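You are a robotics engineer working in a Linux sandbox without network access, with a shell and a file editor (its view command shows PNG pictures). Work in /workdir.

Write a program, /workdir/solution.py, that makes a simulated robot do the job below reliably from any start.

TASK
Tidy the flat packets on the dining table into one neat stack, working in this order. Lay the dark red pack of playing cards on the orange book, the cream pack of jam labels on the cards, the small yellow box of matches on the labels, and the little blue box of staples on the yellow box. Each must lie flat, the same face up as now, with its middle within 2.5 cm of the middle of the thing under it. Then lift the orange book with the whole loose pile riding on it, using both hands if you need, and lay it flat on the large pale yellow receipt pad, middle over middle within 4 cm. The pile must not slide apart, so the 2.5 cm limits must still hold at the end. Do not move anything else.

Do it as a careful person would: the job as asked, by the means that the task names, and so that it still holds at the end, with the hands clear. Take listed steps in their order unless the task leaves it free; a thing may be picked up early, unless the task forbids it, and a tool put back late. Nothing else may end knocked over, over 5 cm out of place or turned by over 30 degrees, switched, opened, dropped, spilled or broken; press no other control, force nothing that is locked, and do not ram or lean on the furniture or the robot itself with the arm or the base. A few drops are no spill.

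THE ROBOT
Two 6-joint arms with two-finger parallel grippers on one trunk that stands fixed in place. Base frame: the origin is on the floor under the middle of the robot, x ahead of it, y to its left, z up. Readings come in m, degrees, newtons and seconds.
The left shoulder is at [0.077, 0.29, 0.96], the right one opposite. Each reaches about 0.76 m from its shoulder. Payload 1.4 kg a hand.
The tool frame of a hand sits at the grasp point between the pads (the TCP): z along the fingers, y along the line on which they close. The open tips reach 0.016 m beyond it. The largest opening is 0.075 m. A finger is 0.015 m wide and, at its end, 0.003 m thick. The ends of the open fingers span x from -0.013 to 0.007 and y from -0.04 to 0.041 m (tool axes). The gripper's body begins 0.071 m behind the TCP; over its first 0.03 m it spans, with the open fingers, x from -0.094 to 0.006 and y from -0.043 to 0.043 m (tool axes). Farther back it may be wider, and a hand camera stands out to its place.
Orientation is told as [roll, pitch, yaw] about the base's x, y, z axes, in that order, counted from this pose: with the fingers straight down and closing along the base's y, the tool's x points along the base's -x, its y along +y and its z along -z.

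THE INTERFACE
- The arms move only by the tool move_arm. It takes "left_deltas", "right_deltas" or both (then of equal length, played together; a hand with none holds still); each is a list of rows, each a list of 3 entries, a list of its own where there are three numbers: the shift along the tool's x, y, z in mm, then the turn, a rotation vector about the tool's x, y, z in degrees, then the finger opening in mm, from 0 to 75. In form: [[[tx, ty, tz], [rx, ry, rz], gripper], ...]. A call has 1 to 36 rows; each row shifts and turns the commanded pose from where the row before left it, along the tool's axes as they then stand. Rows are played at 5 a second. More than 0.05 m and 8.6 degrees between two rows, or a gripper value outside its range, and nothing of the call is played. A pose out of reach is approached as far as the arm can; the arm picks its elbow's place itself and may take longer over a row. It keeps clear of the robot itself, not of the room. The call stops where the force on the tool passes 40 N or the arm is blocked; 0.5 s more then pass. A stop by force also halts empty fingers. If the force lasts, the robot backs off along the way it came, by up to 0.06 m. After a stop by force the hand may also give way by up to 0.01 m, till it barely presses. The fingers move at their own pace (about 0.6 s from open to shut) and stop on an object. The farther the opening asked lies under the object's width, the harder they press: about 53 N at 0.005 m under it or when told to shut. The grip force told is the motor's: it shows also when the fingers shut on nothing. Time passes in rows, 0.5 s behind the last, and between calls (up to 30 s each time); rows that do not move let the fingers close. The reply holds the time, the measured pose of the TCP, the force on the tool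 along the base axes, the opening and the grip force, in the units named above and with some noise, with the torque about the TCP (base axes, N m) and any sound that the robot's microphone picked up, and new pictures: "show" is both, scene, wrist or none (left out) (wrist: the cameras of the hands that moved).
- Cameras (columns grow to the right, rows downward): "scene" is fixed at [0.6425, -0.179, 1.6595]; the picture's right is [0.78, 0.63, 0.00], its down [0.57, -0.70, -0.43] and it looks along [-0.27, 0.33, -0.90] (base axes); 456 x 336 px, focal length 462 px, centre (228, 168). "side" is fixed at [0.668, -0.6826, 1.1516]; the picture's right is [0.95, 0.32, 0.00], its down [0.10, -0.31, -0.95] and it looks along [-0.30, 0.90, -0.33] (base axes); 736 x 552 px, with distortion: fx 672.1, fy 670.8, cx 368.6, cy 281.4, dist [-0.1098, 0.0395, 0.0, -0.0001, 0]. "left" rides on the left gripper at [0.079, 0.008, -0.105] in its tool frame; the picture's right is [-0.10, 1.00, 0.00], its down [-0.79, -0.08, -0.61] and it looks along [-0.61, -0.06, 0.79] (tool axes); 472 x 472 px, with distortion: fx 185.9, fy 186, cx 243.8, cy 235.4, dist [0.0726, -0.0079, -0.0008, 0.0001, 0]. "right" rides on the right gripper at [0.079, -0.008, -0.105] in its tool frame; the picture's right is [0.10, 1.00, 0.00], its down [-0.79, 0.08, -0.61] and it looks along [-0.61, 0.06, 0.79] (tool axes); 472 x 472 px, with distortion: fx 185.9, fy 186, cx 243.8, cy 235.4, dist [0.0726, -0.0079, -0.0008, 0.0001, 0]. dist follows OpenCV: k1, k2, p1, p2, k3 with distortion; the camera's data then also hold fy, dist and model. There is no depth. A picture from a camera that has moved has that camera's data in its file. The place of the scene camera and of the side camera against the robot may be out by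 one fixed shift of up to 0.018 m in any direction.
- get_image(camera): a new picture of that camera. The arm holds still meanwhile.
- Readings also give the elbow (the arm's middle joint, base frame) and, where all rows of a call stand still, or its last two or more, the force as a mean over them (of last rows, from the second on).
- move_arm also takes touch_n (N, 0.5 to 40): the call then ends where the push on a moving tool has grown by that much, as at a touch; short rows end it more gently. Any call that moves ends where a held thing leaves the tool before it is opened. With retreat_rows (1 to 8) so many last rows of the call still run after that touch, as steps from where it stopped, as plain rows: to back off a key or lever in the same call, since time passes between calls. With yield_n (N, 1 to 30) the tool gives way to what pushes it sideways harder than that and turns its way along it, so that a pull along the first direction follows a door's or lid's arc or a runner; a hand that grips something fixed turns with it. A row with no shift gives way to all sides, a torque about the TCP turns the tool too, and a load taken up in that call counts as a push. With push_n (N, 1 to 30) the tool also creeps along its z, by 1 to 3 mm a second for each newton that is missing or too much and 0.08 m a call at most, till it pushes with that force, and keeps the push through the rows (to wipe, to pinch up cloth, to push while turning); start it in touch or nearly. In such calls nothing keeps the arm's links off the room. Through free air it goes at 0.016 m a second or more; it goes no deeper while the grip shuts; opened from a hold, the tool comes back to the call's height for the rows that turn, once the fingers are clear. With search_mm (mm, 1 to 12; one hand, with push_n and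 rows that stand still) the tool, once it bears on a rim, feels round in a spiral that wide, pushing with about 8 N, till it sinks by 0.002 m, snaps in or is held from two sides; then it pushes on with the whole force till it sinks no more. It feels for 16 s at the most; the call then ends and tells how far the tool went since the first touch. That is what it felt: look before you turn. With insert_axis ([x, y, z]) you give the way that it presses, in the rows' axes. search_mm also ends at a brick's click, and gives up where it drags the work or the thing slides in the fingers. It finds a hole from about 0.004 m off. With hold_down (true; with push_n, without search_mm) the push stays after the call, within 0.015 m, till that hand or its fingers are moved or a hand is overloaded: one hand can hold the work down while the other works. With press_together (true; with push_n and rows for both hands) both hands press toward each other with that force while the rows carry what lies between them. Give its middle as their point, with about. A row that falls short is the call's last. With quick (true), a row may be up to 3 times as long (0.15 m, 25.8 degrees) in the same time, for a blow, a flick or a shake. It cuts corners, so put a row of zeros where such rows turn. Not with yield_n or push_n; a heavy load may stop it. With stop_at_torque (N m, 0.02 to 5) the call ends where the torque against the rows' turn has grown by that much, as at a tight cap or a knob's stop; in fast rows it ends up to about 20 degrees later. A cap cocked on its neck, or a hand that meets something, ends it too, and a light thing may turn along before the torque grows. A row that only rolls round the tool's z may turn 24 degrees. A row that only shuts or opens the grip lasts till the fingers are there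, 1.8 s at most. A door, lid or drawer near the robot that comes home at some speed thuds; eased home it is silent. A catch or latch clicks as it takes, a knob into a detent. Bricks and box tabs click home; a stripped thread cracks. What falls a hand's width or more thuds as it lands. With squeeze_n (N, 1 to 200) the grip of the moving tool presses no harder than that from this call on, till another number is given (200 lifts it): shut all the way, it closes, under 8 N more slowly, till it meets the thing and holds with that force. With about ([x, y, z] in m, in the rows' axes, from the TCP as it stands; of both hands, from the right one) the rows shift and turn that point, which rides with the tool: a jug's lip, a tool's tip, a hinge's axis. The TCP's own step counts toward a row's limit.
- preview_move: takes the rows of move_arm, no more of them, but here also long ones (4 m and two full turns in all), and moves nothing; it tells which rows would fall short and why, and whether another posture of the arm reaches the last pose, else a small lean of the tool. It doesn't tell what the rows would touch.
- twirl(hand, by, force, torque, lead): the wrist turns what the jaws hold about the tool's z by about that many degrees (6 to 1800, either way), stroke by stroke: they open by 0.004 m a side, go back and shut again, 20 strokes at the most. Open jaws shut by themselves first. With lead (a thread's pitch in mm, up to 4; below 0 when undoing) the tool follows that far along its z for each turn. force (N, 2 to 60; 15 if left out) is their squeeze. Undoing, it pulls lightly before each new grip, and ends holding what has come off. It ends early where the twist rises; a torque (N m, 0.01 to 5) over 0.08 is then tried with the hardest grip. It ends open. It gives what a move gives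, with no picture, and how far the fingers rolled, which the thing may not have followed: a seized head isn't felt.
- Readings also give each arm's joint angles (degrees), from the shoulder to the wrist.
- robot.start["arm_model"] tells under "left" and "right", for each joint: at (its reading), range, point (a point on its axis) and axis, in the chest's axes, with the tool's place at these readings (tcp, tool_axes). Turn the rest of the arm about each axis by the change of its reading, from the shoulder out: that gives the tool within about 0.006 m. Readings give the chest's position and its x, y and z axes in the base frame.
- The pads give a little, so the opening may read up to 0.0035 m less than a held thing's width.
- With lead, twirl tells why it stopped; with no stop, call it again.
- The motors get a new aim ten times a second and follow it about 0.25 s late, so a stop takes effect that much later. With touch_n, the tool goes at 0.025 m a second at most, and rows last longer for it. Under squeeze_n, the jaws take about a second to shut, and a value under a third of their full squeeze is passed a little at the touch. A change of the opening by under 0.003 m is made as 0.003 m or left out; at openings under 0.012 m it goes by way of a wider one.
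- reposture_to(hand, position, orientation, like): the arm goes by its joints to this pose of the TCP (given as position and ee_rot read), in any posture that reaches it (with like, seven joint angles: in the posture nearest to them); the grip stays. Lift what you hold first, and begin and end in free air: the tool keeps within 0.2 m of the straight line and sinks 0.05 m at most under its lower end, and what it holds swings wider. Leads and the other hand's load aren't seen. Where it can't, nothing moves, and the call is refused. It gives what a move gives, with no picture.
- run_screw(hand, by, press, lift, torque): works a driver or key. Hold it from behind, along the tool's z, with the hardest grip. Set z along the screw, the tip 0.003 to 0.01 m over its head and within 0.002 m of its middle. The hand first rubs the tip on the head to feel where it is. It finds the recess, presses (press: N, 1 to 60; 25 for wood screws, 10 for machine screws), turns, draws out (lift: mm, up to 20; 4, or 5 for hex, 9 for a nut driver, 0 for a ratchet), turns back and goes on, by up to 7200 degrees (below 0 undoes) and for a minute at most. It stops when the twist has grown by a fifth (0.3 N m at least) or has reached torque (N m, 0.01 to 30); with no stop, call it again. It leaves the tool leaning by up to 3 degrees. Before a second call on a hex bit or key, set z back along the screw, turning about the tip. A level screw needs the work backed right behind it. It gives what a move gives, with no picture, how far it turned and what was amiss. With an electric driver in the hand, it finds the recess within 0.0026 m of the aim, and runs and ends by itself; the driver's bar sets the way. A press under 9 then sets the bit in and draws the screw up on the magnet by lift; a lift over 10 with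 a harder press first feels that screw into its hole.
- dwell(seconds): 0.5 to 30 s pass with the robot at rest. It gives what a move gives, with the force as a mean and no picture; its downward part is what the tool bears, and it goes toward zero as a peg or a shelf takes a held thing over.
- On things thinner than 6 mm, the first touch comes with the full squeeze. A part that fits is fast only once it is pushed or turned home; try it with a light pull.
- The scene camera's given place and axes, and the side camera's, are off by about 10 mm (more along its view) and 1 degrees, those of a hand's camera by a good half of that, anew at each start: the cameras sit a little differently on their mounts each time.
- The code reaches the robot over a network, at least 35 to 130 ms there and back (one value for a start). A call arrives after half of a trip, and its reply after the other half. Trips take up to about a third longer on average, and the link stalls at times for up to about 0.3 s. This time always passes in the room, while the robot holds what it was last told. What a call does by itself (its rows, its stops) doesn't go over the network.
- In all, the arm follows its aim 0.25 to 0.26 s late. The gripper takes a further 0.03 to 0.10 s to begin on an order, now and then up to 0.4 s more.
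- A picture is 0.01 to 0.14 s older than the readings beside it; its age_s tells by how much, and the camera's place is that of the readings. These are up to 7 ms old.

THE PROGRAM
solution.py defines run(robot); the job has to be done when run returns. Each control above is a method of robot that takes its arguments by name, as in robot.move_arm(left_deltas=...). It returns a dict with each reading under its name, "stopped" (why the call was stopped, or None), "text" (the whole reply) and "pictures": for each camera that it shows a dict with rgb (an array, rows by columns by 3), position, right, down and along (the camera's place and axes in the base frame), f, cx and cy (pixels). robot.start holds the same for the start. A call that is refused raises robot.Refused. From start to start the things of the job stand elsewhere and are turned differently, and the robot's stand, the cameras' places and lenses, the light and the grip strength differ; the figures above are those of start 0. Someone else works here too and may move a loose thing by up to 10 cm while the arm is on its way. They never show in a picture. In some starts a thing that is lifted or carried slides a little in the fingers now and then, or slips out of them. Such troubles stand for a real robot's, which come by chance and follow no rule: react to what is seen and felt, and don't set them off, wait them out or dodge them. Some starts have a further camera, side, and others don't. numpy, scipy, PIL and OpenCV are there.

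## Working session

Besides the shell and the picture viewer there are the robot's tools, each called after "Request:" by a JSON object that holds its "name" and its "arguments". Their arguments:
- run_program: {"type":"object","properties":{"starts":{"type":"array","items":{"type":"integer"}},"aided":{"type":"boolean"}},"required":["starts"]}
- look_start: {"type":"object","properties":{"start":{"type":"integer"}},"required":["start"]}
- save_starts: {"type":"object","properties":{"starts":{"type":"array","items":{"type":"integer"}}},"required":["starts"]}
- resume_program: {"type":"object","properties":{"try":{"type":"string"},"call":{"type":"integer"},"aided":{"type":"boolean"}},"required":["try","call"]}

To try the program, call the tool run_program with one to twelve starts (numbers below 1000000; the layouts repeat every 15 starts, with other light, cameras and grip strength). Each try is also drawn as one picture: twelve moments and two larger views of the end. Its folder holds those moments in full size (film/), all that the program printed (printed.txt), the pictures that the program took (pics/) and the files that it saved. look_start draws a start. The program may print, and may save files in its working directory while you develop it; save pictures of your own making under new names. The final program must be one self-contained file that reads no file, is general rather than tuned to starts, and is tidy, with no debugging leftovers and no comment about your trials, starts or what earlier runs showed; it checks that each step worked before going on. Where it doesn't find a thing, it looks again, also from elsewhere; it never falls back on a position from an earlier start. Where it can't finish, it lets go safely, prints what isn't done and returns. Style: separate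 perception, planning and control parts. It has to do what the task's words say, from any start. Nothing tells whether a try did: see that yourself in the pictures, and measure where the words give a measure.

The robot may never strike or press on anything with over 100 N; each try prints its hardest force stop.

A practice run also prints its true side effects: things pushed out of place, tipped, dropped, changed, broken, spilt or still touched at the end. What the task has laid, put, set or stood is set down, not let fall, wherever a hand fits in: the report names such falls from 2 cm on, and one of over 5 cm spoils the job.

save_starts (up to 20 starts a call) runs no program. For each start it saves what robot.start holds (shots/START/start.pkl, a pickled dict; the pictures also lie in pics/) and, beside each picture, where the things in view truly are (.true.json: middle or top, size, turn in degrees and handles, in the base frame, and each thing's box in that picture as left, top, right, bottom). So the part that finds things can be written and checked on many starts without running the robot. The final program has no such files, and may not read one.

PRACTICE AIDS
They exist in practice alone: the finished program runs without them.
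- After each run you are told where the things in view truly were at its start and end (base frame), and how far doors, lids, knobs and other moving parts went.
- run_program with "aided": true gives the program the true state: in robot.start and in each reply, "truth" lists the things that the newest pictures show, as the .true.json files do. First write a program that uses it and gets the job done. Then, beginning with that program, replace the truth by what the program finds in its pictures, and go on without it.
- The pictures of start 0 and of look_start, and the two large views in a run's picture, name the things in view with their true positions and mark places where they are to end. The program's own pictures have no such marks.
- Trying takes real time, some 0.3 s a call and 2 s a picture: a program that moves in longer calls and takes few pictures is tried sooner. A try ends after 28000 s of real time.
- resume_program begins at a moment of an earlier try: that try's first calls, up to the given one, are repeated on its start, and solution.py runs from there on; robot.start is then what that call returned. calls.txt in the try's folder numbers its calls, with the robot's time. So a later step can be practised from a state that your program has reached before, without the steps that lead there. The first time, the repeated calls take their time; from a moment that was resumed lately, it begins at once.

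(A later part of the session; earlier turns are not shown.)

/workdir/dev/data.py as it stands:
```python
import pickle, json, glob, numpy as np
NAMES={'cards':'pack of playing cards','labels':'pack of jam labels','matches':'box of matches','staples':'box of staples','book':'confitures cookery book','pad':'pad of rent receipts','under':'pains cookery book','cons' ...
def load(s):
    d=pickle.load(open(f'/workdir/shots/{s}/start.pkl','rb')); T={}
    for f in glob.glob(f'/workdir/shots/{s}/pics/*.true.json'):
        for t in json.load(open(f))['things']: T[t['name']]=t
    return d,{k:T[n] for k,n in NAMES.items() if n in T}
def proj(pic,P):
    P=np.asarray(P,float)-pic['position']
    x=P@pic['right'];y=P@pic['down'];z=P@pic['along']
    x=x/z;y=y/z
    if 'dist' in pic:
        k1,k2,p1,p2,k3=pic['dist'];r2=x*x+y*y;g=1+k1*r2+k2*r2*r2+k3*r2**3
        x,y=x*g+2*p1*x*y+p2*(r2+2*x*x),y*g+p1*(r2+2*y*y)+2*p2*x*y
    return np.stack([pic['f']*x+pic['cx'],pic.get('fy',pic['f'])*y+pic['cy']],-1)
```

```bash
cd /workdir/dev; cat src/d_plan.py src/e_hand.py
```

```text
HOVER = 0.085
TIP_CORNER = np.array([0.007, 0.0, 0.016])
LEANS = np.radians([0, 10, 20, 25, 30, 35, 40])
PLAYS = np.array([0.0035, 0.0055, 0.0075, 0.0100])  # between a finger and the thing it passes
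RELAY_COST = 1.5
BOOK_WEIGHT = 12.0
CARRY_CLEARANCE = 0.040  # between the book and the pad, which the left hand has to pass over
BOOK_BITES = {"left": (-0.066, 0.049, 0.0), "right": (-0.061, -0.046, 0.0)}  # the fingertips in the book's frame
BOOK_HEADINGS = {"left": np.radians(np.arange(-74, -49, 3)), "right": np.radians(np.arange(60, 76, 1.5))}


def leaning(heading, lean):
    """Tool axes with the fingers pointing down, tipped by `lean` toward `heading`."""
    return yawed(heading) @ turn([0, -lean, 0]) @ FINGERS_DOWN


def sideways(heading):
    """Tool axes with the fingers level, one above the other, and the camera on the robot's side of them."""
    sign = math.copysign(1, heading)
    return np.column_stack([sign * bearing(heading + math.pi / 2), sign * UP, bearing(heading)])


def shortfall(value, comfortable, least):
    """A cost that is 0 from the comfortable value up, 4 at the least one and endless below that."""
    return np.where(value < least, np.inf, 4 * np.square(np.maximum(comfortable - value, 0) / (comfortable - least)))


def tip_height(thing):
    """How far the fingertips stay above the underside of a packet that they hold."""
    return 0.3 * thing.thickness if thing.thickness > 0.01 else 0.0005


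def underside(thing):
    """Points round the underside of a thing."""
    rim = [[a, b, -1] for a in np.linspace(-1, 1, 4) for b in np.linspace(-1, 1, 3) if max(abs(a), abs(b)) == 1]
    return np.array(rim) * thing.half


@dataclass(frozen=True, eq=False)
class Grasp:
    """A way to hold a thing; `tool` is the tool's pose in the thing's frame."""
    side: str
    thing: Thing
    tool: Pose
    width: float


def packet_grasps(thing):
    for side, quarter, lean in itertools.product(SIDES, range(4), LEANS):
        width = thing.size[1 - quarter % 2]
        if width + 2 * PLAYS[2] < FULL_OPENING + 1e-6:
            axes = leaning(quarter * math.pi / 2, lean)
            position = axes @ [0.0, 0.0, -0.012]
            position[2] = tip_height(thing) - thing.half[2] - axes[2] @ TIP_CORNER
            yield Grasp(side, thing, Pose(position, axes), width)


def book_grasps(side):
    for axes in map(sideways, BOOK_HEADINGS[side]):
        yield Grasp(side, BOOK, Pose(BOOK_BITES[side] - axes @ TIP_CORNER, axes), BOOK.thickness)


@dataclass
class BookPlan:
    """The right hand lifts the book by its overhang, the left one joins in, and both carry it to its place."""
    right: Grasp
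    left: Grasp
    lifted: Pose
    above: Pose
    place: Pose


class Planner:
    """Chooses grasps, places and routes that the arms reach with room to spare."""

    def __init__(self, scene, arms):
        self.scene, self.arms = scene, arms

    def gaps(self, positions, axes, balls, without=(), above=0.0):
        centres = positions[:, None] + balls[:, :3] @ axes.swapaxes(1, 2)
        return self.scene.distances(centres, without, above) - balls[:, 3]

    def plays(self, grasp, positions, axes, floor):
        """For tool poses: the best play for each of the two fingers, and the margin that is left."""
        plays = PLAYS[grasp.width + 2 * PLAYS < FULL_OPENING + 1e-6]
        gaps = np.array([self.gaps(positions, axes, finger_balls(grasp.width + 2 * play), [grasp.thing], floor + 0.002)
                         .reshape(len(positions), 2, -1).min(2) for play in plays])
        margins = np.minimum(gaps, plays[:, None, None])
        return plays[margins.argmax(0)], margins.max(0).min(1)

    def approach(self, grasp):
        """The tool's pose and the opening with which to go round a packet where it now lies."""
        goal = self.scene.poses[grasp.thing] * grasp.tool
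        plays = self.plays(grasp, goal.p[None], goal.R[None], self.scene.bottom(grasp.thing))[0][0]
        return goal.shifted(goal.R[:, 1] * (plays[0] - plays[1]) / 2), grasp.width + plays.sum()

    def costs(self, grasp, places):
        """The cost of taking or leaving a packet at each of the places (x, y, z, yaw), all at one height."""
        chain, frames = self.arms[grasp.side], yawed(places[:, 3])
        positions, axes = places[:, :3] + frames @ grasp.tool.p, frames @ grasp.tool.R
        costs = shortfall(self.gaps(positions, axes, HAND_BALLS, [grasp.thing]).min(1), 0.02, 0.0)
        costs += shortfall(self.plays(grasp, positions, axes, places[0, 2] - grasp.thing.half[2])[1], 0.0075, -0.005)
        costs += 0.3 * (1 - grasp.tool.R[2, 2] ** 2)
        angles = np.tile(chain.rest, (len(places), 1))
        for rise in (0.0, 0.03):
            if (left := np.isfinite(costs)).any():
                angles[left], miss, askew = chain.solve(positions[left] + rise * UP, axes[left], angles[left], rounds=16)
                room = np.where((miss < 0.001) & (askew < rad(0.5)), chain.room(angles[left]), 0.0)
                costs[left] += shortfall(room, rad(14), rad(1)) / 2
        return costs

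    def cost_here(self, grasp):
        pose = self.scene.poses[grasp.thing]
        return float(self.costs(grasp, np.array([[*pose.p, pose.yaw]]))[0])

    def onto(self, grasp, base):
        """The cost of laying a packet on its base, squarely if possible, and its pose there."""
        if base is None:
            return 0.0, None
        under, turns = self.scene.poses[base], np.radians(np.arange(0, 360, 15))
        centre = [*under.p[:2], self.scene.top(base) + grasp.thing.half[2]]
        costs = self.costs(grasp, np.c_[np.tile(centre, (len(turns), 1)), under.yaw + turns]) + 2 * abs(np.sin(turns))
        return float(costs.min()), lying(centre, under.yaw + turns[costs.argmin()])

    def relay_places(self, thing, base):
        """Free places on the table from which a packet can go on to its base, with their costs."""
        low, high = self.scene.table
        grid = np.meshgrid(np.arange(low[0], 0.6, 0.015), np.arange(low[1], high[1], 0.02),
                           TABLE_Z + thing.half[2], np.radians(np.arange(0, 180, 15)))
        places = np.stack(grid, -1).reshape(-1, 4)
        rims = places[:, None, :3] + underside(thing) @ yawed(places[:, 3]).swapaxes(1, 2)
        costs = shortfall(self.scene.distances(rims, [thing], TABLE_Z + 0.002).min(1), 0.03, 0.008)
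        for taken in self.scene.blocked:
            costs[np.linalg.norm(places[:, :2] - taken[:2], axis=1) < 0.08] = np.inf
        keep = np.isfinite(costs) & ((rims[..., :2] > low) & (rims[..., :2] < high)).all((1, 2))
        places, costs = places[keep], costs[keep]
        if base is not None and len(places):
            onward = sorted(((self.onto(g, base)[0], g) for g in packet_grasps(thing)), key=lambda item: item[0])
            costs += np.min([cost + self.costs(grasp, places) for cost, grasp in onward[:6]], 0)
        best = np.argsort(costs)[:400]
        return places[best], costs[best] + RELAY_COST

    def aside(self, grasp, relays, start):
        """The cost of the best relay place for this grasp, and the packet's pose there."""
        places, costs = relays
        if not len(places):
            return np.inf, None
        costs = costs + self.costs(grasp, places) + np.linalg.norm(places[:, :2] - start[:2], axis=1)
        best = places[costs.argmin()]
        return float(costs.min()), lying(best[:3], best[3])

    def choose_grasp(self, thing, base):
        """The best grasp for bringing a packet to its base, by way of the table if need be; no base clears it away."""
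        usable = sorted(((self.cost_here(g), g) for g in packet_grasps(thing)), key=lambda item: item[0])
        usable = [(cost, grasp) for cost, grasp in usable if np.isfinite(cost)]
        if not usable:
            raise Setback(f"no hand can take the {thing.name} where it lies")
        totals = np.array([cost + self.onto(grasp, base)[0] if base else np.inf for cost, grasp in usable])
        if totals.min() > usable[0][0] + RELAY_COST:
            relays = self.relay_places(thing, base)
            for k, (cost, grasp) in enumerate(usable):
                if cost + RELAY_COST < totals.min():
                    totals[k] = min(totals[k], cost + self.aside(grasp, relays, self.scene.poses[thing].p)[0])
        if not np.isfinite(totals.min()):
            raise Setback(f"there is nowhere to bring the {thing.name}")
        return usable[totals.argmin()][1]

    def choose_place(self, grasp, base, start):
        """Where to lay a held packet: its pose, and its base or None for the table."""
        cost, pose = self.onto(grasp, base) if base else (np.inf, None)
        if cost > RELAY_COST:
            relay_cost, relay_pose = self.aside(grasp, self.relay_places(grasp.thing, base), start)
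            if relay_cost < cost:
                return relay_pose, None
        if not np.isfinite(cost):
            raise Setback(f"there is nowhere to lay the {grasp.thing.name}")
        return pose, base

    def book_room(self, grasp, poses, weight):
        """The least distance of the commanded joints from their limits while a hand holds the book at the poses."""
        chain, tools = self.arms[grasp.side], [pose * grasp.tool for pose in poses]
        angles, miss, _ = chain.solve(np.array([tool.p for tool in tools]), np.array([tool.R for tool in tools]),
                                      np.radians([0, 65, 95, -75, 30, 90]), chain.low - rad(20), chain.high + rad(20))
        return float((chain.room(angles - chain.sag(angles, weight, grasp.tool.inverse().p)) - 10 * miss).min())

    def book_place(self, grasps, yaw):
        """The book's pose on the pad, as near its middle as leaves the lower fingers free to draw out."""
        offsets = np.stack(np.meshgrid(np.arange(-0.022, 0.001, 0.002), np.arange(-0.006, 0.007, 0.002), [0.0]), -1)
        offsets, level = offsets.reshape(-1, 3), yawed(yaw)
        centres = np.array([*self.scene.poses[PAD].p[:2], self.scene.top(PAD) + BOOK.half[2]]) + offsets
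        costs = np.linalg.norm(offsets, axis=1)
        for grasp in grasps:
            tools = centres + level @ grasp.tool.p, np.tile(level @ grasp.tool.R, (len(centres), 1, 1))
            for wanted, without in ((0.009, [t for t in THINGS if t is not PAD]), (0.003, PILE)):
                costs += 3 * np.maximum(wanted - self.gaps(*tools, finger_balls(grasp.width), without).min(1), 0)
        return Pose(centres[costs.argmin()], level), float(costs.min())

    def book_plan(self):
        start, height = self.scene.poses[BOOK], self.scene.top(PAD) + CARRY_CLEARANCE + BOOK.half[2]
        lifted = Pose(np.array([start.p[0] + 0.02, start.p[1], height]), start.R)
        room, right = max(((self.book_room(grasp, [start, lifted], BOOK_WEIGHT), grasp) for grasp in book_grasps("right")),
                          key=lambda item: item[0])
        options = []
        for left, yaw in itertools.product(book_grasps("left"), np.radians([0, 4, 8, 12])):
            place, cost = self.book_place([right, left], yaw)
            above = place.shifted(CARRY_CLEARANCE * UP)
            path = [lifted.toward(above, part) for part in np.linspace(0, 1, 5)] + [place]
            least = min(self.book_room(grasp, path, BOOK_WEIGHT / 2) for grasp in (left, right))
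            options.append((min(least, rad(8)) - 3 * cost, least, BookPlan(right, left, lifted, above, place)))
        _, least, plan = max(options, key=lambda item: item[0])
        say("book plan", "rooms", math.degrees(room), math.degrees(least), "headings", [math.degrees(math.atan2(g.tool.R[1, 2], g.tool.R[0, 2])) for g in (plan.right, plan.left)], "yaw", math.degrees(plan.place.yaw), "offset", plan.place.p - self.scene.poses[PAD].p)
        if min(room, least) < rad(-12):
            raise Setback("the hands cannot carry the book from where it lies")
        return plan

    def route(self, side, angles, goal, opening, held=None):
        """Three legs of postures to a goal: up, across on the lowest clear level, and down."""
        chain = self.arms[side]
        start, balls = chain.pose(angles), np.vstack([finger_balls(opening), HAND_BALLS])
        if held:
            rim = held.tool.inverse().apply(underside(held.thing))
            balls = np.vstack([balls, np.c_[rim, np.zeros(len(rim))]])
        end = chain.solve(goal.p[None], goal.R[None])[0][0]
        best = (-np.inf, None)
        for rise in np.arange(0.0, 0.2, 0.015):
            level = min(start.p[2], goal.p[2]) + rise
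            tops = np.array([[*pose.p[:2], max(level, pose.p[2])] for pose in (start, goal)])
            corners = [angles, *chain.solve(tops, np.array([start.R, goal.R]), np.array([angles, end]))[0], end]
            legs = [np.linspace(a, b, 2 + int(abs(b - a).max() / rad(3))) for a, b in zip(corners, corners[1:])]
            links, radii = chain.link_balls(legs[1])
            gap = min(self.gaps(*chain.forward(legs[1])[:2], balls).min(), (self.scene.distances(links) - radii).min())
            best = max(best, (gap - 0.02 * rise, legs), key=lambda item: item[0])
            if gap > 0.025:
                break
        return [leg[1:] for leg in best[1] if abs(leg[-1] - leg[0]).max() > rad(0.3)]


# ======================================================================================
# Control
# ======================================================================================

FEEL_STEP = 0.0025
ROWS_A_CALL = 36


def play(commands, **options):
    """One call of the robot: each hand's commanded pose runs through its list of poses, one a row."""
    robot, deltas = next(iter(commands)).robot, {}
    for hand, poses in commands.items():
        steps = [a.inverse() * b for a, b in zip([hand.command, *poses], poses)]
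        deltas[hand.side + "_deltas"] = [[(1000 * step.p).tolist(), np.degrees(turn_vector(step.R)).tolist(),
                                          1000 * hand.grip] for step in steps]
    try:
        reply = robot.move_arm(**deltas, **options)
    except robot.Refused as refusal:
        raise Setback(f"a move was refused: {refusal}") from None
    short = "out of reach" in reply["text"]
    for hand, poses in commands.items():
        hand.read(reply)
        hand.command = hand.reading if short or reply["stopped"] else poses[-1]
    if reply["stopped"]:
        raise Setback(f"a move was {reply['stopped']}")
    return not short


def send(commands, step):
    """Lead each hand's commanded pose through its poses, at most `step` a row. Returns whether they got there."""
    rows = {hand: [hand.command] for hand in commands}
    for goals in zip(*commands.values()):
        legs = [(poses, poses[-1], goal) for poses, goal in zip(rows.values(), goals)]
        count = max(math.ceil(max(np.linalg.norm(b.p - a.p) / step, a.angle_to(b) / rad(7), 1)) for _, a, b in legs)
        for poses, a, b in legs:
            poses += [a.toward(b, (k + 1) / count) for k in range(count)]
    return all(play({hand: poses[first:first + ROWS_A_CALL] for hand, poses in rows.items()})
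               for first in range(1, len(next(iter(rows.values()))), ROWS_A_CALL))


class Hand:
    """One arm with its gripper and camera. `reading` and `command` are the robot's poses; all others are true ones."""

    def __init__(self, robot, side):
        self.robot, self.side = robot, side
        self.nominal = Chain(robot.start, side)
        self.calibration = Calibration(self.nominal)
        self.read(robot.start)
        self.command, self.grip = self.reading, FULL_OPENING
        self.view = View(robot.start["pictures"][side])
        self.mount = calibrate_mount(self.view, self.reading.inverse() * self.view.camera, self.opening)[0]
        self.orient(())

    def read(self, reply):
        axes = Rotation.from_euler("xyz", reply[self.side + "_ee_rot"], degrees=True).as_matrix()
        self.reply, self.opening = reply, reply[self.side + "_opening"]
        self.reading = Pose(np.array(reply[self.side + "_position"]), axes @ FINGERS_DOWN)
        self.angles = self.solved(self.reading, np.radians(reply[self.side + "_joint angles"])[self.nominal.moving])

    def solved(self, reading, seed):
        low, high = self.nominal.limits
        return self.nominal.solve(reading.p[None], reading.R[None], seed, low - rad(5), high + rad(5))[0][0]

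    @property
    def chain(self):
        return self.calibration.chain

    @property
    def pose(self):
        return self.chain.pose(self.angles)

    @property
    def lead(self):
        """By how much the commanded joint angles are ahead of the measured ones."""
        return self.solved(self.command, self.angles) - self.angles

    def place_view(self, held=()):
        self.view.camera = self.pose * self.mount
        self.view.bodies = gripper_bodies(self.pose, self.opening) + list(held)

    def orient(self, held):
        """Learn how the hand is truly turned from its newest picture, and give that picture its camera's true pose."""
        self.place_view(held)
        camera_axes, doubt = squared_up(self.view, self.view.usable_without(self.view.bodies, 6))
        seen = Pose(self.pose.p, camera_axes @ self.mount.R.T)
        if doubt < rad(0.5) and seen.angle_to(self.reading) < rad(12):
            self.calibration.learn(self.angles, axes=seen.R)
        self.place_view()

    def correct(self, by):
        """Learn that the hand is truly so much further on than was believed."""
        self.calibration.learn(self.angles, position=self.pose.p + by)
        self.view.camera, self.view.bodies = self.view.camera.shifted(by), [body + by for body in self.view.bodies]

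    def look(self, held=()):
        play({self: [self.command]}, show="wrist")
        self.view = View(self.reply["pictures"][self.side])
        self.orient(held)
        return self.view

    def follow(self, postures):
        """Move through postures without feedback; the hand must not bear much weight."""
        if np.linalg.norm(self.command.p - self.reading.p) > 0.02 or self.command.angle_to(self.reading) > rad(3):
            self.command = self.reading
        return send({self: [self.nominal.pose(angles) for angles in postures]}, 0.03)

    def nudge(self, goal):
        """Shift the command by what the measured pose lacks of a near goal; small errors of turn are let be."""
        pose, chain, lead = self.pose, self.chain, self.lead
        axes = turn(shrunk(turn_vector(goal.R @ pose.R.T), rad(0.6))) @ pose.R
        angles = chain.solve(goal.p[None], axes[None], self.angles, chain.low - lead, chain.high - lead)[0][0]
        send({self: [self.nominal.pose(angles + lead)]}, 0.008)

    def settle(self, goal, within=0.002, tries=4, stride=0.06):
        """Nudge the hand to a goal, along the straight line to it."""
        start = self.pose
        count = math.ceil(np.linalg.norm(goal.p - start.p) / stride)
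        for k in range(1, count):
            self.nudge(start.toward(goal, k / count))
        for _ in range(tries):
            if np.linalg.norm(goal.p - self.pose.p) < within and goal.angle_to(self.pose) < rad(1.5):
                break
            self.nudge(goal)

    def feel(self, goal, way, early, late):
        """Creep along `way` toward `goal` until something stops the hand, at most `late` beyond it.

        Returns whether it was stopped. A stop more than `early` before the goal is a setback.
        """
        stalls = []
        for _ in range(40):
            gone = (self.pose.p - goal.p) @ way
            if gone >= late - 0.4 * FEEL_STEP:
                break
            before, step = self.command, FEEL_STEP * (1.6 if gone < -early - 0.004 else 1.0)
            aside = goal.p + gone * way - self.pose.p
            self.nudge(Pose(self.pose.p + shrunk(aside, 0.0004) + step * way, goal.R))
            stalled = (self.pose.p - goal.p) @ way - gone < 0.3 * step
            stalls = stalls + [before] if stalled else []
            if len(stalls) >= (2 if gone > -early else 4):
                send({self: stalls[:1]}, 0.008)
                if gone <= -early:
                    raise Setback(f"the {self.side} hand met something {-1000 * gone:.0f} mm early")
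                return True
        return False

    def set_grip(self, opening, squeeze=None):
        self.grip = float(np.clip(opening, 0.0, FULL_OPENING))
        play({self: [self.command]}, **({} if squeeze is None else {"squeeze_n": squeeze}))
        for _ in range(4):
            before = self.opening
            play({self: [self.command]})
            if abs(self.opening - before) < 0.0005:
                break

    def holds(self, width, within=0.006):
        return self.grip == 0.0 and abs(self.opening - width) < within


class Hold:
    """One hand's hold on the book. `tool` is its pose on the book, `handle` its pose on the carrier's aim."""

    def __init__(self, hand, tool, aim):
        self.hand, self.chain, self.lead = hand, hand.chain, hand.lead
        self.tool, self.handle = tool, aim.inverse() * hand.pose
        self.load = (0.0, np.zeros(3))

    def commands(self, aims, load):
        """Commands that bring the book to the aims while the hand's load changes evenly to the given one."""
        chain, angles, commands = self.chain, self.hand.angles[None], []
        for k, aim in enumerate(aims):
            goal, part = aim * self.handle, (k + 1) / len(aims)
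            for _ in range(2):
                lead = self.lead - (1 - part) * chain.sag(angles, *self.load) - part * chain.sag(angles, *load)
                angles = chain.solve(goal.p[None], goal.R[None], angles, chain.low - lead, chain.high - lead)[0]
            commands.append(self.hand.nominal.pose((angles + lead)[0]))
        self.load = load
        return commands


class Carrier:
    """Carries the book with one hand or both; their commands lead by what the soft joints give under its weight."""

    def __init__(self, pose):
        self.aim, self.holds = pose, []

    @property
    def pose(self):
        """The book's pose as the hands' readings tell it."""
        poses = [hold.hand.pose * hold.tool.inverse() for hold in self.holds]
        return poses[0].toward(poses[-1], 0.5)

    def join(self, hand, tool):
        """Let a hand that has closed on the book take up its share of the weight."""
        self.holds.append(Hold(hand, tool, self.aim))
        self.lead_to(self.aim, 10)

    def saw(self, pose):
        for hold in self.holds:
            hold.tool = pose.inverse() * hold.hand.pose

    def lead_to(self, aim, rows=1):
        count = math.ceil(max(np.linalg.norm(aim.p - self.aim.p) / 0.006, aim.angle_to(self.aim) / rad(1), rows))
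        aims = [self.aim.toward(aim, (k + 1) / count) for k in range(count)]
        self.aim, commands = aim, {}
        for hold in self.holds:
            centre = hold.tool.inverse().apply([0.0, hold.tool.p[1] if len(self.holds) > 1 else 0.0, 0.0])
            commands[hold.hand] = hold.commands(aims, (BOOK_WEIGHT / len(self.holds), centre))
        if not send(commands, 0.012):
            raise Setback("the arms fall short with the book")
        if not any(hold.hand.holds(BOOK.thickness, 0.0025) for hold in self.holds):
            raise Setback("the book has slipped in the fingers")

    def bring(self, goal, within=0.005, tries=1, stride=0.04):
        """Carry the book to a goal; after each stride the aim makes up for what the book lacks."""
        start = self.pose
        count = math.ceil(np.linalg.norm(goal.p - start.p) / stride)
        for target in [start.toward(goal, k / count) for k in range(1, count)] + [goal] * tries:
            pose = self.pose
            if np.linalg.norm(goal.p - pose.p) < within and goal.angle_to(pose) < rad(2):
                break
            swing = shrunk(turn_vector(target.R @ pose.R.T), rad(0.3))
            self.lead_to(Pose(self.aim.p + target.p - pose.p, turn(0.7 * swing) @ self.aim.R))
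            say("   carry", self.pose.p, np.degrees(turn_vector(self.pose.R)), "aim", self.aim.p, np.degrees(turn_vector(self.aim.R)), [(h.hand.opening, np.degrees(h.hand.angles).round().tolist()) for h in self.holds])

    def put_down(self):
        """Slacken the commands until the hands no longer sink: then the book rests on what is under it."""
        for _ in range(6):
            before = {hold.hand: hold.hand.reading for hold in self.holds}
            send({hand: [reading] for hand, reading in before.items()}, 0.003)
            if all(np.linalg.norm(hand.reading.p - reading.p) < 0.0015 for hand, reading in before.items()):
                break
```

```bash
cd /workdir/dev; cat src/f_job.py wrap.py build.sh
```

```text
PACKET_SQUEEZE, FULL_SQUEEZE = 15.0, 200.0
WELL_PLACED, STILL_PLACED, ON_THE_PAD = 0.015, 0.020, 0.036
MOST_SETBACKS, MOST_STEPS = 3, 50

# Where the hands look from, as (x, y, z, lean in degrees): a first round, and another for what that one missed.
LOOKOUTS = ({"left": [(0.38, 0.30, 0.97, 5), (0.38, 0.10, 0.97, 5), (0.42, 0.12, 1.02, 35)],
             "right": [(0.38, -0.02, 0.97, 5), (0.40, -0.22, 0.97, 5), (0.40, -0.15, 1.02, 35)]},
            {"left": [(0.46, 0.38, 0.99, 15), (0.48, 0.20, 1.00, 15), (0.46, 0.04, 1.00, 20)],
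             "right": [(0.48, -0.10, 1.00, 15), (0.46, -0.34, 0.99, 15), (0.34, -0.12, 0.97, 20)]})


def parking(side):
    sign = 1 if side == "left" else -1
    return Pose(np.array([0.27, sign * 0.47, 0.98]), leaning(sign * rad(20), rad(10)))


class Job:
    """Does one step at a time, each chosen from what is believed about the scene."""

    def __init__(self, robot):
        self.hands = {side: Hand(robot, side) for side in SIDES}
        self.scene = Scene()
        self.held = self.base = None
        self.ways_out = {}
        self.unsure = True

    @property
    def planner(self):
        return Planner(self.scene, {side: hand.chain for side, hand in self.hands.items()})

    # ---- moving about ----

    def travel(self, hand, goal):
        for _ in range(3):
            legs = self.planner.route(hand.side, hand.angles, goal, hand.opening, self.held)
            if not legs or all(map(hand.follow, legs)) and flat_distance(hand.pose.p, hand.chain.pose(legs[-1][-1]).p) < 0.02:
                return
        raise Setback(f"the {hand.side} hand does not get where it is sent")

    def park(self, hand):
        if flat_distance(hand.pose.p, parking(hand.side).p) > 0.03:
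            self.travel(hand, parking(hand.side))

    def take_turn(self, side):
        """The hand that is to work next, with the other one out of its way."""
        self.park(self.hands[SIDES[1 - SIDES.index(side)]])
        return self.hands[side]

    def withdraw(self):
        """Bring hands that are among the things back into free air."""
        while self.ways_out:
            hand, goals = self.ways_out.popitem()
            for goal in goals:
                hand.settle(goal, 0.006, 2)

    # ---- looking ----

    def survey(self):
        """Find all things, looking from further places for any that the first round misses."""
        views, missing = [], THINGS
        for lookouts in LOOKOUTS:
            for side in SIDES:
                hand = self.take_turn(side)
                hand.set_grip(FULL_OPENING)
                for *position, lean in lookouts[side]:
                    self.travel(hand, Pose(np.array(position), leaning(0.0, rad(lean))))
                    views.append(hand.look())
            missing = [thing for thing in missing if not self.scene.locate(views, thing)]
            needed = [thing for thing in missing if thing in PILE or thing is PAD]
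            if not needed:
                break
        else:
            raise Setback("cannot find the " + ", the ".join(thing.name for thing in needed))
        if self.scene.table is None:
            corners = np.vstack([self.scene.corners(thing) for thing in self.scene.poses])[:, :2]
            self.scene.table = corners.min(0), corners.max(0)
        self.unsure = False
        believe(self.scene)

    def sight(self, hand, thing, reach=0.022):
        """A thing in the hand's newest picture, near where it is believed to be."""
        known, sighting = self.scene.poses[thing], self.scene.track(hand.view, thing, reach)
        note("sight", hand, thing, sighting)
        if sighting.quality < RECOGNISED or abs(wrap(sighting.pose.yaw - known.yaw)) > rad(8):
            self.scene.refuted.append((thing, known))
            raise Setback(f"the {thing.name} is not where it was")
        return sighting.pose

    def gauge(self, hand, thing):
        """Learn where the hand truly is from where its camera sees a thing."""
        known, seen = self.scene.poses[thing], self.sight(hand, thing)
        say("  gauge", 1000 * (known.p - seen.p))
        hand.correct(known.p - seen.p)
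        self.scene.poses[thing] = lying(known.p, seen.yaw)

    def measure(self, hand, thing):
        """Learn where a thing lies from where the hand's camera sees it."""
        seen = self.sight(hand, thing)
        self.scene.move(thing, lying([*seen.p[:2], self.scene.poses[thing].p[2]], seen.yaw))

    def glance(self, hand, things):
        """Measure those of the things that the hand's newest picture shows clearly."""
        scene = self.scene
        for thing in things:
            known = scene.poses.get(thing)
            if known and scene.finder(hand.view, thing, known.p[2]).share_seen(known) > 0.6:
                sighting = scene.track(hand.view, thing, 0.015)
                note("glance", hand, thing, sighting)
                if sighting.quality > SURE:
                    scene.poses[thing] = lying([*sighting.pose.p[:2], known.p[2]], sighting.pose.yaw)

    def look_holding(self, hand):
        """Take a picture, and see how the packet sits between the fingers."""
        grasp = self.held
        view = hand.look([(hand.pose * grasp.tool.inverse()).apply(CORNER_SIGNS * grasp.thing.half)])
        if not hand.holds(grasp.width):
            raise Setback(f"the {grasp.thing.name} has left the fingers")
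        finder, expected = Finder(view, grasp.thing, view.bodies), hand.pose * grasp.tool.inverse()

        def merit(sighting):
            return sighting.quality - 15 * np.linalg.norm(sighting.pose.p - expected.p)

        sighting = finder.refine(expected, 0.003, rad(2), 0.002, rad(2))
        if merit(sighting) < SURE:
            sighting = max(sighting, finder.refine(expected, 0.008, rad(2), 0.005, rad(8)), key=merit)
        note("held", hand, grasp.thing, sighting)
        say("  in hand", 1000 * (sighting.pose.p - expected.p), math.degrees(sighting.pose.angle_to(expected)), hand.opening)
        if merit(sighting) > RECOGNISED:
            self.held = replace(grasp, tool=sighting.pose.inverse() * hand.pose)
        hand.place_view([(hand.pose * self.held.tool.inverse()).apply(CORNER_SIGNS * grasp.thing.half)])

    # ---- the packets ----

    def pick(self, thing, base):
        scene, grasp = self.scene, self.planner.choose_grasp(thing, base)
        hand = self.take_turn(grasp.side)
        say("pick", thing.name, grasp.side, "lean", np.degrees(np.arccos(-grasp.tool.R[2, 2])).round(), "width", grasp.width)
        goal, opening = self.planner.approach(grasp)
        hand.set_grip(opening)
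        self.travel(hand, goal.shifted(HOVER * UP))
        overlap = thing.thickness - tip_height(thing)
        for height in (overlap + 0.014, overlap + 0.008):
            hand.look()
            self.gauge(hand, thing)
            self.glance(hand, [t for t in PACKETS if t is not thing and t not in scene.riders(BOOK)])
            goal, opening = self.planner.approach(grasp)
            if abs(opening - hand.grip) > 0.001:
                hand.set_grip(opening)
            if flat_distance(hand.pose.p, goal.p) > 0.008:
                hand.settle(Pose(np.array([*goal.p[:2], hand.pose.p[2]]), goal.R), 0.005, 1)
            self.ways_out[hand] = [goal.shifted(HOVER * UP)]
            hand.settle(goal.shifted(height * UP))
        hand.feel(goal, -UP, overlap - 0.004, 0.003 if tip_height(thing) < 0.002 else 0.0)
        hand.set_grip(0.0, PACKET_SQUEEZE)
        if not hand.holds(grasp.width):
            hand.set_grip(opening)
            scene.refuted.append((thing, scene.poses[thing]))
            raise Setback(f"the fingers did not close on the {thing.name}")
        tool = scene.poses[thing].inverse() * hand.pose
        self.held = replace(grasp, tool=Pose(tool.p - grasp.tool.R[:, 1] * (tool.p @ grasp.tool.R[:, 1]), grasp.tool.R))
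        scene.forget(thing)
        self.withdraw()

    def lay(self, base):
        """Lay the held packet on its base if that can be reached, else on a free part of the table."""
        scene, hand, thing = self.scene, self.hands[self.held.side], self.held.thing
        place, base = self.planner.choose_place(self.held, base, hand.pose.p)
        say("lay", thing.name, "on", base and base.name, place.p, math.degrees(place.yaw))
        hover = 0.055 if base else HOVER
        self.travel(hand, (place * self.held.tool).shifted(hover * UP))
        self.look_holding(hand)
        if base:
            self.gauge(hand, base)
        self.ways_out[hand] = [(place * self.held.tool).shifted(max(hover, 0.065) * UP)]
        hand.settle((place * self.held.tool).shifted(0.015 * UP))
        self.look_holding(hand)
        tips = self.held.tool.apply(TIP_CORNER)[2] + thing.half[2]
        scene.blocked.append(place.p)
        hand.feel(place * self.held.tool, -UP, 0.008, min(0.003, tips - 0.001))
        scene.blocked.pop()
        grasp, self.held = self.held, None
        scene.poses[thing] = lying([*(hand.pose * grasp.tool.inverse()).p[:2], place.p[2]], place.yaw)
        hand.set_grip(grasp.width + 2 * PLAYS[1])
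        self.withdraw()
        hand.look()
        self.measure(hand, thing)

    def next_packet(self):
        """The packet to move next and its base, which is None if it only has to get out of the way."""
        scene = self.scene
        for base, thing in zip(PILE, PACKETS):
            if not scene.lies_on(thing, base, STILL_PLACED if scene.riders(thing) else WELL_PLACED):
                place = scene.poses[base]
                in_the_way = scene.riders(thing) + [t for t in scene.riders(base) if t is not thing
                                                    and flat_distance(scene.poses[t].p, place.p) < 0.11]
                return (max(in_the_way, key=scene.top), None) if in_the_way else (thing, base)
        return None

    # ---- the book ----

    def overlook(self):
        """Look down on the book and the pad together."""
        hand = self.take_turn("left")
        hand.set_grip(FULL_OPENING)
        self.travel(hand, Pose(np.array([0.45, self.scene.poses[PAD].p[1] - 0.09, 1.03]), leaning(0.0, rad(35))))
        hand.look()
        return hand

    def watch_book(self, carrier, hand):
        """See from a hand's camera how the lifted book lies."""
        scene = self.scene
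        scene.move(BOOK, carrier.pose)
        view = hand.look([scene.corners(thing) for thing in PILE])
        scene.move(BOOK, carrier.pose)
        finder = Finder(view, BOOK, view.bodies)
        sighting = max((finder.refine(carrier.pose, doubt, 5 * doubt, doubt, 6 * doubt) for doubt in (0.003, 0.008)),
                       key=lambda s: s.quality)
        note("watch", hand, BOOK, sighting)
        say("  watch", 1000 * (sighting.pose.p - carrier.pose.p), np.degrees(turn_vector(sighting.pose.R)), "believed", np.degrees(turn_vector(carrier.pose.R)))
        if sighting.quality > PLAUSIBLE:
            carrier.saw(sighting.pose)

    def close_on_book(self, hand):
        hand.set_grip(0.0, FULL_SQUEEZE)
        if not hand.holds(BOOK.thickness, 0.003):
            hand.set_grip(BOOK.thickness + 0.016)
            raise Setback(f"the {hand.side} hand did not close on the book")

    def take_book(self, grasp):
        """Put the right hand's fingers round the overhang until the lower one meets the book underneath, and close."""
        scene, hand = self.scene, self.hands["right"]
        hand.set_grip(BOOK.thickness + 0.016)
        for height, move in ((0.05, self.travel), (0.002, Hand.settle)):
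            goal = (scene.poses[BOOK] * grasp.tool).shifted(0.001 * UP)
            way = goal.R[:, 2]
            goal = Pose(goal.p, turn(rad(2) * goal.R[:, 0]) @ goal.R)
            move(hand, goal.shifted(height * UP - 0.045 * way))
            self.ways_out[hand] = [goal.shifted(0.002 * UP - 0.045 * way), goal.shifted(0.07 * UP - 0.045 * way)]
            hand.look()
            self.gauge(hand, BOOK)
        hand.settle(goal.shifted(-0.036 * way))
        hand.feel(goal, way, 0.010, 0.003)
        self.close_on_book(hand)
        return hand, Pose(scene.poses[BOOK].inverse().apply(hand.pose.p) * [1, 1, 0], grasp.tool.R)

    def join_in(self, carrier, grasp):
        """Close the left hand on the lifted book's other edge."""
        hand = self.hands["left"]
        for away in (0.040, 0.0):
            self.watch_book(carrier, hand)
            hand.settle(carrier.pose * grasp.tool.shifted([0.0, away, 0.0]), 0.003, 3, 0.025)
        self.close_on_book(hand)
        carrier.join(hand, carrier.pose.inverse() * hand.pose)

    def let_go_of_book(self, carrier):
        carrier.put_down()
        self.scene.move(BOOK, carrier.pose)
        for hold in reversed(carrier.holds):
            hand = hold.hand
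            hand.set_grip(max(hand.opening, BOOK.thickness) + 0.007)
            way, bite = hand.pose.R[:, 2] * [1, 1, 0], BOOK.half[1] - abs(hold.tool.apply(TIP_CORNER)[1])
            clear = hand.pose.shifted(-way * (max(bite, 0.02) + 0.03) / abs(hold.tool.R[1, 2]))
            hand.settle(clear, 0.006, 3, 0.012)
            self.ways_out[hand] = [clear.shifted(0.06 * UP - 0.005 * way)]

    def move_book(self):
        scene, left = self.scene, self.overlook()
        self.gauge(left, BOOK)
        self.measure(left, PAD)
        self.glance(left, [CREAM_BOOK, *PACKETS])
        believe(scene)
        if self.next_packet():
            return
        plan, calibrations = self.planner.book_plan(), {hand: copy.deepcopy(hand.calibration) for hand in self.hands.values()}
        waiting = plan.lifted * plan.left.tool.shifted([0.0, 0.055, 0.0])
        left.set_grip(BOOK.thickness + 0.022)
        self.travel(left, waiting)
        left.look()
        self.gauge(left, BOOK)
        self.ways_out[left] = [waiting, waiting.shifted(0.03 * UP)]
        carrier, first_hold = Carrier(scene.poses[BOOK]), self.take_book(plan.right)
        try:
            carrier.join(*first_hold)
            carrier.bring(scene.poses[BOOK].shifted(0.015 * UP), tries=2)
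            for goal in (carrier.pose.toward(plan.lifted, 0.5), plan.lifted):
                self.watch_book(carrier, left)
                carrier.bring(Pose(goal.p, plan.lifted.R), tries=3)
            self.join_in(carrier, plan.left)
            for goal, tries in ((plan.above, 1), (plan.place.shifted(0.010 * UP), 3)):
                for hand in self.hands.values():
                    self.watch_book(carrier, hand)
                carrier.bring(goal, 0.003, tries)
            carrier.lead_to(carrier.aim.shifted(plan.place.p - carrier.pose.p), 5)
        finally:
            self.let_go_of_book(carrier)
        self.withdraw()
        for hand, calibration in calibrations.items():
            hand.calibration = calibration
        scene.move(BOOK, lying([*scene.poses[BOOK].p[:2], plan.place.p[2]], scene.poses[BOOK].yaw))
        self.overlook()
        self.measure(left, BOOK)
        self.glance(left, PACKETS)
        believe(scene)

    # ---- the order of work ----

    def step(self):
        """Do the next thing that is needed. Returns whether there was one."""
        if self.held and not self.hands[self.held.side].holds(self.held.width):
            self.scene.last_seen[self.held.thing] = self.hands[self.held.side].pose.p
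            self.held, self.unsure = None, True
        self.withdraw()
        if self.held:
            self.lay(None if self.unsure else self.base)
        elif self.unsure:
            self.survey()
        elif move := self.next_packet():
            self.base = move[1]
            self.pick(*move)
        elif not self.scene.lies_on(BOOK, PAD, ON_THE_PAD):
            self.move_book()
        else:
            return False
        return True

    def carry_out(self):
        setbacks = 0
        for _ in range(MOST_STEPS):
            try:
                if not self.step():
                    break
            except Setback as setback:
                print(f"Setback: {setback}.")
                say(f"Setback: {setback}.")
                setbacks, self.unsure = setbacks + 1, True
                if setbacks > MOST_SETBACKS:
                    break
        self.withdraw()
        for hand in self.hands.values():
            self.park(hand)


def run(robot):
    Job(robot).carry_out()


# ---- development recorder ----
import pickle as _pickle
import traceback as _traceback

_TRUE = {CARDS: "pack of playing cards", LABELS: "pack of jam labels", MATCHES: "box of matches", STAPLES: "box of staples",
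         BOOK: "confitures cookery book", PAD: "pad of rent receipts", LOWER_BOOK: "pains cookery book", CREAM_BOOK: "conserves cookery book"}
_SHORT = {CARDS: "cards", LABELS: "labels", MATCHES: "matches", STAPLES: "staples", BOOK: "book", PAD: "pad", LOWER_BOOK: "lower", CREAM_BOOK: "cream", BINDER: "binder", LAPTOP: "laptop"}


def say(*a):
    print(f"[{len(REC.log) - 1}]", *[round(float(x), 4) if isinstance(x, float) else x for x in a], file=_LOG, flush=True)


def believe(scene):
    def err(t, p):
        c = _LAST.get(_TRUE.get(t))
        return "" if c is None else str((1000 * (p.p - c["centre"])).round()[:2].astype(int))
    say("scene", *[f"{_SHORT[t]} {p.p.round(3)} {math.degrees(p.yaw):.0f} {err(t, p)};" for t, p in scene.poses.items()])


def note(tag, hand, thing, s):
    t = {x["name"]: x for x in hand.reply.get("truth") or []}.get(_TRUE.get(thing))
    err = "" if t is None else f" err {(1000 * (s.pose.p - t['centre'])).round(1)} truetilt {t.get('tilt')}"
    _NOTES.append((tag, len(REC.log) - 1, hand.side, thing.name, s.pose.p, s.pose.R, hand.view.camera.p, hand.view.camera.R, s.quality))
    say(" ", tag, hand.side[0], _SHORT[thing], f"q {s.quality:.2f} seen {s.seen:.2f}", s.pose.p.round(3), f"yaw {math.degrees(s.pose.yaw):.0f} tilt {math.degrees(s.pose.tilt):.1f}" + err)


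class _Rec:
    def __init__(self, robot):
        self._r, self.start, self.Refused = robot, robot.start, robot.Refused
        self.log = [("start", {}, robot.start)]

    def __getattr__(self, name):
        def call(**k):
            if len(self.log) > _MOST_CALLS:
                raise RuntimeError("too many calls")
            out = getattr(self._r, name)(**k)
            if out.get("pictures"):
                _LAST.update({x["name"]: x for x in out.get("truth") or []})
            self.log.append((name, dict(k, notes=_NOTES[:]), out))
            _NOTES.clear()
            return out
        return call


_NOTES, _LAST, _MOST_CALLS = [], {}, 650
_run = run


def run(robot):
    global REC, _LOG
    np.set_printoptions(precision=3, suppress=True, linewidth=200)
    REC, _LOG = _Rec(robot), open("log.txt", "w")
    try:
        _run(REC)
    except Exception:
        say(_traceback.format_exc())
        print("crashed")
    finally:
        REC.log.append(("end", dict(notes=_NOTES[:]), {}))
        _pickle.dump(REC.log, open("rec.pkl", "wb"))
#!/bin/bash
# build.sh [extra.py ...] : development build with the recorder
cd /workdir/dev
cat src/*.py "$@" wrap.py > ../solution.py
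python3 -c "import ast;ast.parse(open('../solution.py').read())"
```

```bash
cd /workdir/dev; ls; ls ../runs | tail -40; cat lib.py; cat held.py; cat pl1.py; cat show.py
```

```text
_all.py
bite.py
bk1.py
build.sh
c8.py
ca1.py
ca2.py
cr.py
crops.py
data.py
e1.py
e2.py
ends.py
ev1.py
ev2.py
ex_carry.py
explib.py
fingfit.py
fj.py
fs.py
held.py
jo.pkl
jo.py
jo2.pkl
jo2.py
joints.py
k1.py
k2.py
k3.py
k4.py
kin.py
lib.py
lines.py
m.png
m2.png
m_left.png
m_scene.png
mont.py
o1.txt
o2.txt
old
pl1.py
reach.py
reach2.py
res_left.pkl
res_scene.pkl
show.py
src
stiff.py
t1.py
t2.py
t3.py
tw.py
wrap.py
x3.py
x4.py
002_start0
003_start0
006_start0
006_start1
007_start0
007_start11
007_start13
007_start2
007_start27
007_start32
007_start44
007_start5
007_start51
007_start54
007_start55
007_start8
008_start0
008_start3
009_start0
010_start0
011_start16
011_start22
011_start3
011_start5
import sys,glob; sys.path.insert(0,'/workdir/dev')
_src=''.join(open(f).read() for f in sorted(glob.glob('/workdir/dev/src/*.py')))
open('/workdir/dev/_all.py','w').write(_src)
from _all import *
from data import load, NAMES
from mont import mont
KINDS=dict(cards=CARDS,labels=LABELS,matches=MATCHES,staples=STAPLES,book=BOOK,pad=PAD,red=BINDER)
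def true_pose(k,t):
    off={'cards':90,'pad':90,'book':90,'red':90}.get(k,0)
    c=np.array(t['centre'],float)
    if k=='red': c[2]=0.7665
    yaw=t['yaw']+off if k!='book' else 0
    return lying(c,rad(yaw))
def read_pose(o,h):
    return Pose(np.array(o[h+'_position']),Rotation.from_euler('xyz',o[h+'_ee_rot'],degrees=True).as_matrix()@FINGERS_DOWN)
def draw(view,items,scale=2,usable=None):
    im=cv2.resize(view.rgb[...,::-1],None,fx=scale,fy=scale,interpolation=cv2.INTER_CUBIC)
    if usable is not None:
        m=cv2.resize(usable,None,fx=scale,fy=scale,interpolation=cv2.INTER_NEAREST); im[m==0]=im[m==0]//2+40
    for thing,pose,col in items:
        m=box_model(thing,110); c=view.camera
        P,_,w,_=m.edges(((pose.p-c.p)@c.R)[None],(c.R.T@pose.R)[None])
        for u,ww in zip(view.pixels(P[0]),w[0]):
            if ww>0 and abs(u).max()<5000: cv2.circle(im,tuple(np.rint((u+.5)*scale-.5).astype(int).tolist()),1,col,-1)
    return im
np.set_printoptions(precision=3,suppress=True,linewidth=200)
import pickle,time
KINDS.update(under=LOWER_BOOK,cons=CREAM_BOOK,laptop=LAPTOP)
def layout(s):
    d,T=load(s%15); by=T['book']['centre'][1]
    P={k:true_pose(k,T[k]) for k in('cards','labels','matches','staples','book','pad')}
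    P['under']=lying([0.57,by+0.03,0.77],0); P['cons']=lying([0.64,by+0.22,0.803],rad(2)); P['red']=lying([0.63,by+0.238,0.7665],0); P['laptop']=lying([0.618,by-0.415,0.765],rad(-3))
    return P
def views_of(path):
    rec=pickle.load(open(path,'rb'))
    class R: start=rec[0][2]
    H={s:Hand(R,s) for s in('left','right')}; out=[]
    for i,(n,k,o) in enumerate(rec[1:],1):
        for c,p in (o.get('pictures') or {}).items():
            if c=='scene':
                v=View(p); v.camera=Pose(v.camera.p,squared_up(v,v.usable,rad(1.5))[0])
            elif c in H: H[c].reply=o; v=H[c].view=View(p); H[c].orient(())
            else: continue
            v.name=c; v.call=i; v.reply=o; out.append(v)
    return out
import _all as _A
_A.say=lambda *a: print(*[round(float(x),3) if isinstance(x,float) else x for x in a])
_A.note=lambda *a: None
_A.believe=lambda *a: None
from lib import *
for r in sys.argv[1:]:
    rec=pickle.load(open(f'../runs/{r}/rec.pkl','rb')); print('==',r)
    prev=None
    for i,(n,k,o) in enumerate(rec[1:-1],1):
        for s in SIDES:
            rows=k.get(s+'_deltas')
            if not rows: continue
            if rows[-1][2]==0 and (o[s+'_opening']>0.01 or o['stopped']):
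                tool=read_pose(o,s)
                c=[t for t in o.get('truth') or [] if any(w in t['name'] for w in ('pack','box'))]
                c=min(c,key=lambda t:np.linalg.norm(tool.p-t['centre']),default=None)
                if c is None or (abs(o[s+'_opening']-0.0359)<0.0005 and abs(tool.R[2,2])<0.3): continue
                rel=tool.inverse().apply(c['centre'])
                if prev is None or prev[0]!=c['name'] or np.linalg.norm(rel-prev[1])>0.0035 or o['stopped']:
                    print(i,o['time_s'],s[0],c['name'][-7:],'rows',len(rows),'tool',tool.p,'rel',(1000*rel).round(1),'tilt',c['tilt'],'c',c['centre'],'op',o[s+'_opening'],o[s+'_grip_force'],(o['stopped'] or '')[:50], 'SOUND' if 'thud' in o['text'] else '')
                prev=(c['name'],rel)
from lib import *
from multiprocessing import Pool
def desc(g,pose):
    t=pose*g.tool; z=t.R[:,2]; y=t.R[:,1]
    return f"{g.side[0]} w{g.width*1000:.0f} lean{math.degrees(math.acos(min(1,-z[2]))):.0f} h{math.degrees(math.atan2(-y[0],y[1])):.0f}"
def one(s):
    d,_=load(s); P=layout(s); sc=Scene(); sc.poses={KINDS[k]:p for k,p in P.items()}
    c=np.vstack([sc.corners(t) for t in sc.poses])[:,:2]; sc.table=(c.min(0),c.max(0))
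    pl=Planner(sc,{side:Chain(d,side) for side in SIDES}); out=[f"layout {s}"]
    for base,th in zip(PILE,PACKETS):
        line=f"  {th.name[-7:]:8s}"; t0=time.time()
        for k in range(3):
            try:
                g=pl.choose_grasp(th,base); src=sc.poses[th]; t=src*g.tool
                m=pl.plays(g,t.p[None],t.R[None],sc.bottom(th)); hb=pl.gaps(t.p[None],t.R[None],HAND_BALLS,[th]).min()
                line+=f" [{desc(g,src)} c{pl.cost_here(g):.1f} m{m[1][0]*1000:.1f} b{hb*1000:.0f}]"
                del sc.poses[th]; pose,b=pl.choose_place(g,base,src.p); sc.poses[th]=pose
                line+=f" -> {'base' if b else pose.p[:2]} h{desc(g,pose).split('h')[-1]} c{pl.cost_here(g):.1f}"
                if b: break
            except Setback as e: line+=' FAIL '+str(e); sc.poses[th]=lying([*sc.poses[base].p[:2],sc.top(base)+th.half[2]],0); break
        out.append(line+f" {time.time()-t0:.0f}s")
    g=pl.book_grasp(); pp=pl.book_place(g); out.append(f"  book heading {math.degrees(math.atan2(g.tool.R[1,2],g.tool.R[0,2])):.0f} offset {pp.p-sc.poses[PAD].p}")
    ch=pl.arms['right']; pk=parking('right'); q,m,a=ch.solve(pk.p[None],pk.R[None]); goal=sc.poses[BOOK]*g.tool; goal=goal.shifted(0.05*UP-0.042*goal.R[:,2])
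    legs=pl.route('right',q[0],goal,0.052); out.append(f"  park {np.degrees(q[0]).round()} legs {[len(l) for l in legs]} miss {legs[-1][-1].p-goal.p} {math.degrees(goal.angle_to(legs[-1][-1])):.1f} zs {np.array([p.p[2] for l in legs for p in l])[::4]}")
    return '\n'.join(out)
if __name__=='__main__':
    for o in Pool(2).imap(one,[int(a) for a in sys.argv[1:]] or range(15)): print(o,flush=True)
"""show.py rundir call [call ...] : pictures with the sightings drawn in"""
from lib import *
BY={t.name:t for t in THINGS}
rec=pickle.load(open(f'../runs/{sys.argv[1]}/rec.pkl','rb'))
notes=[n for _,k,_ in rec for n in k.get('notes',[])]
ims=[]
for c in map(int,sys.argv[2:]):
    o=rec[c][2]
    for side,p in (o.get('pictures') or {}).items():
        v=View(p); im=cv2.resize(v.rgb[...,::-1],None,fx=1.5,fy=1.5,interpolation=cv2.INTER_CUBIC)
        for n in notes:
            if n[1]==c and n[2]==side:
                cam=Pose(n[6],n[7]); th=BY[n[3]]; m=box_model(th,110)
                P,_,w,_=m.edges(((n[4]-cam.p)@cam.R)[None],(cam.R.T@n[5])[None])
                for u,ww in zip(v.pixels(P[0]),w[0]):
                    if ww>0 and abs(u).max()<5000: cv2.circle(im,tuple(np.rint((u+.5)*1.5-.5).astype(int).tolist()),1,(0,255,0) if n[0]!='glance' else (255,255,0),-1)
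        im=np.ascontiguousarray(im[::-1,::-1]); cv2.putText(im,f'{c} {side}',(5,20),0,0.7,(0,0,255),2); ims.append(im)
while len(ims)%2 and len(ims)>1: ims.append(ims[0]*0)
n=3 if len(ims)%3==0 else min(2,len(ims))
cv2.imwrite('m.png',np.vstack([np.hstack(ims[i:i+n]) for i in range(0,len(ims),n)]))
```

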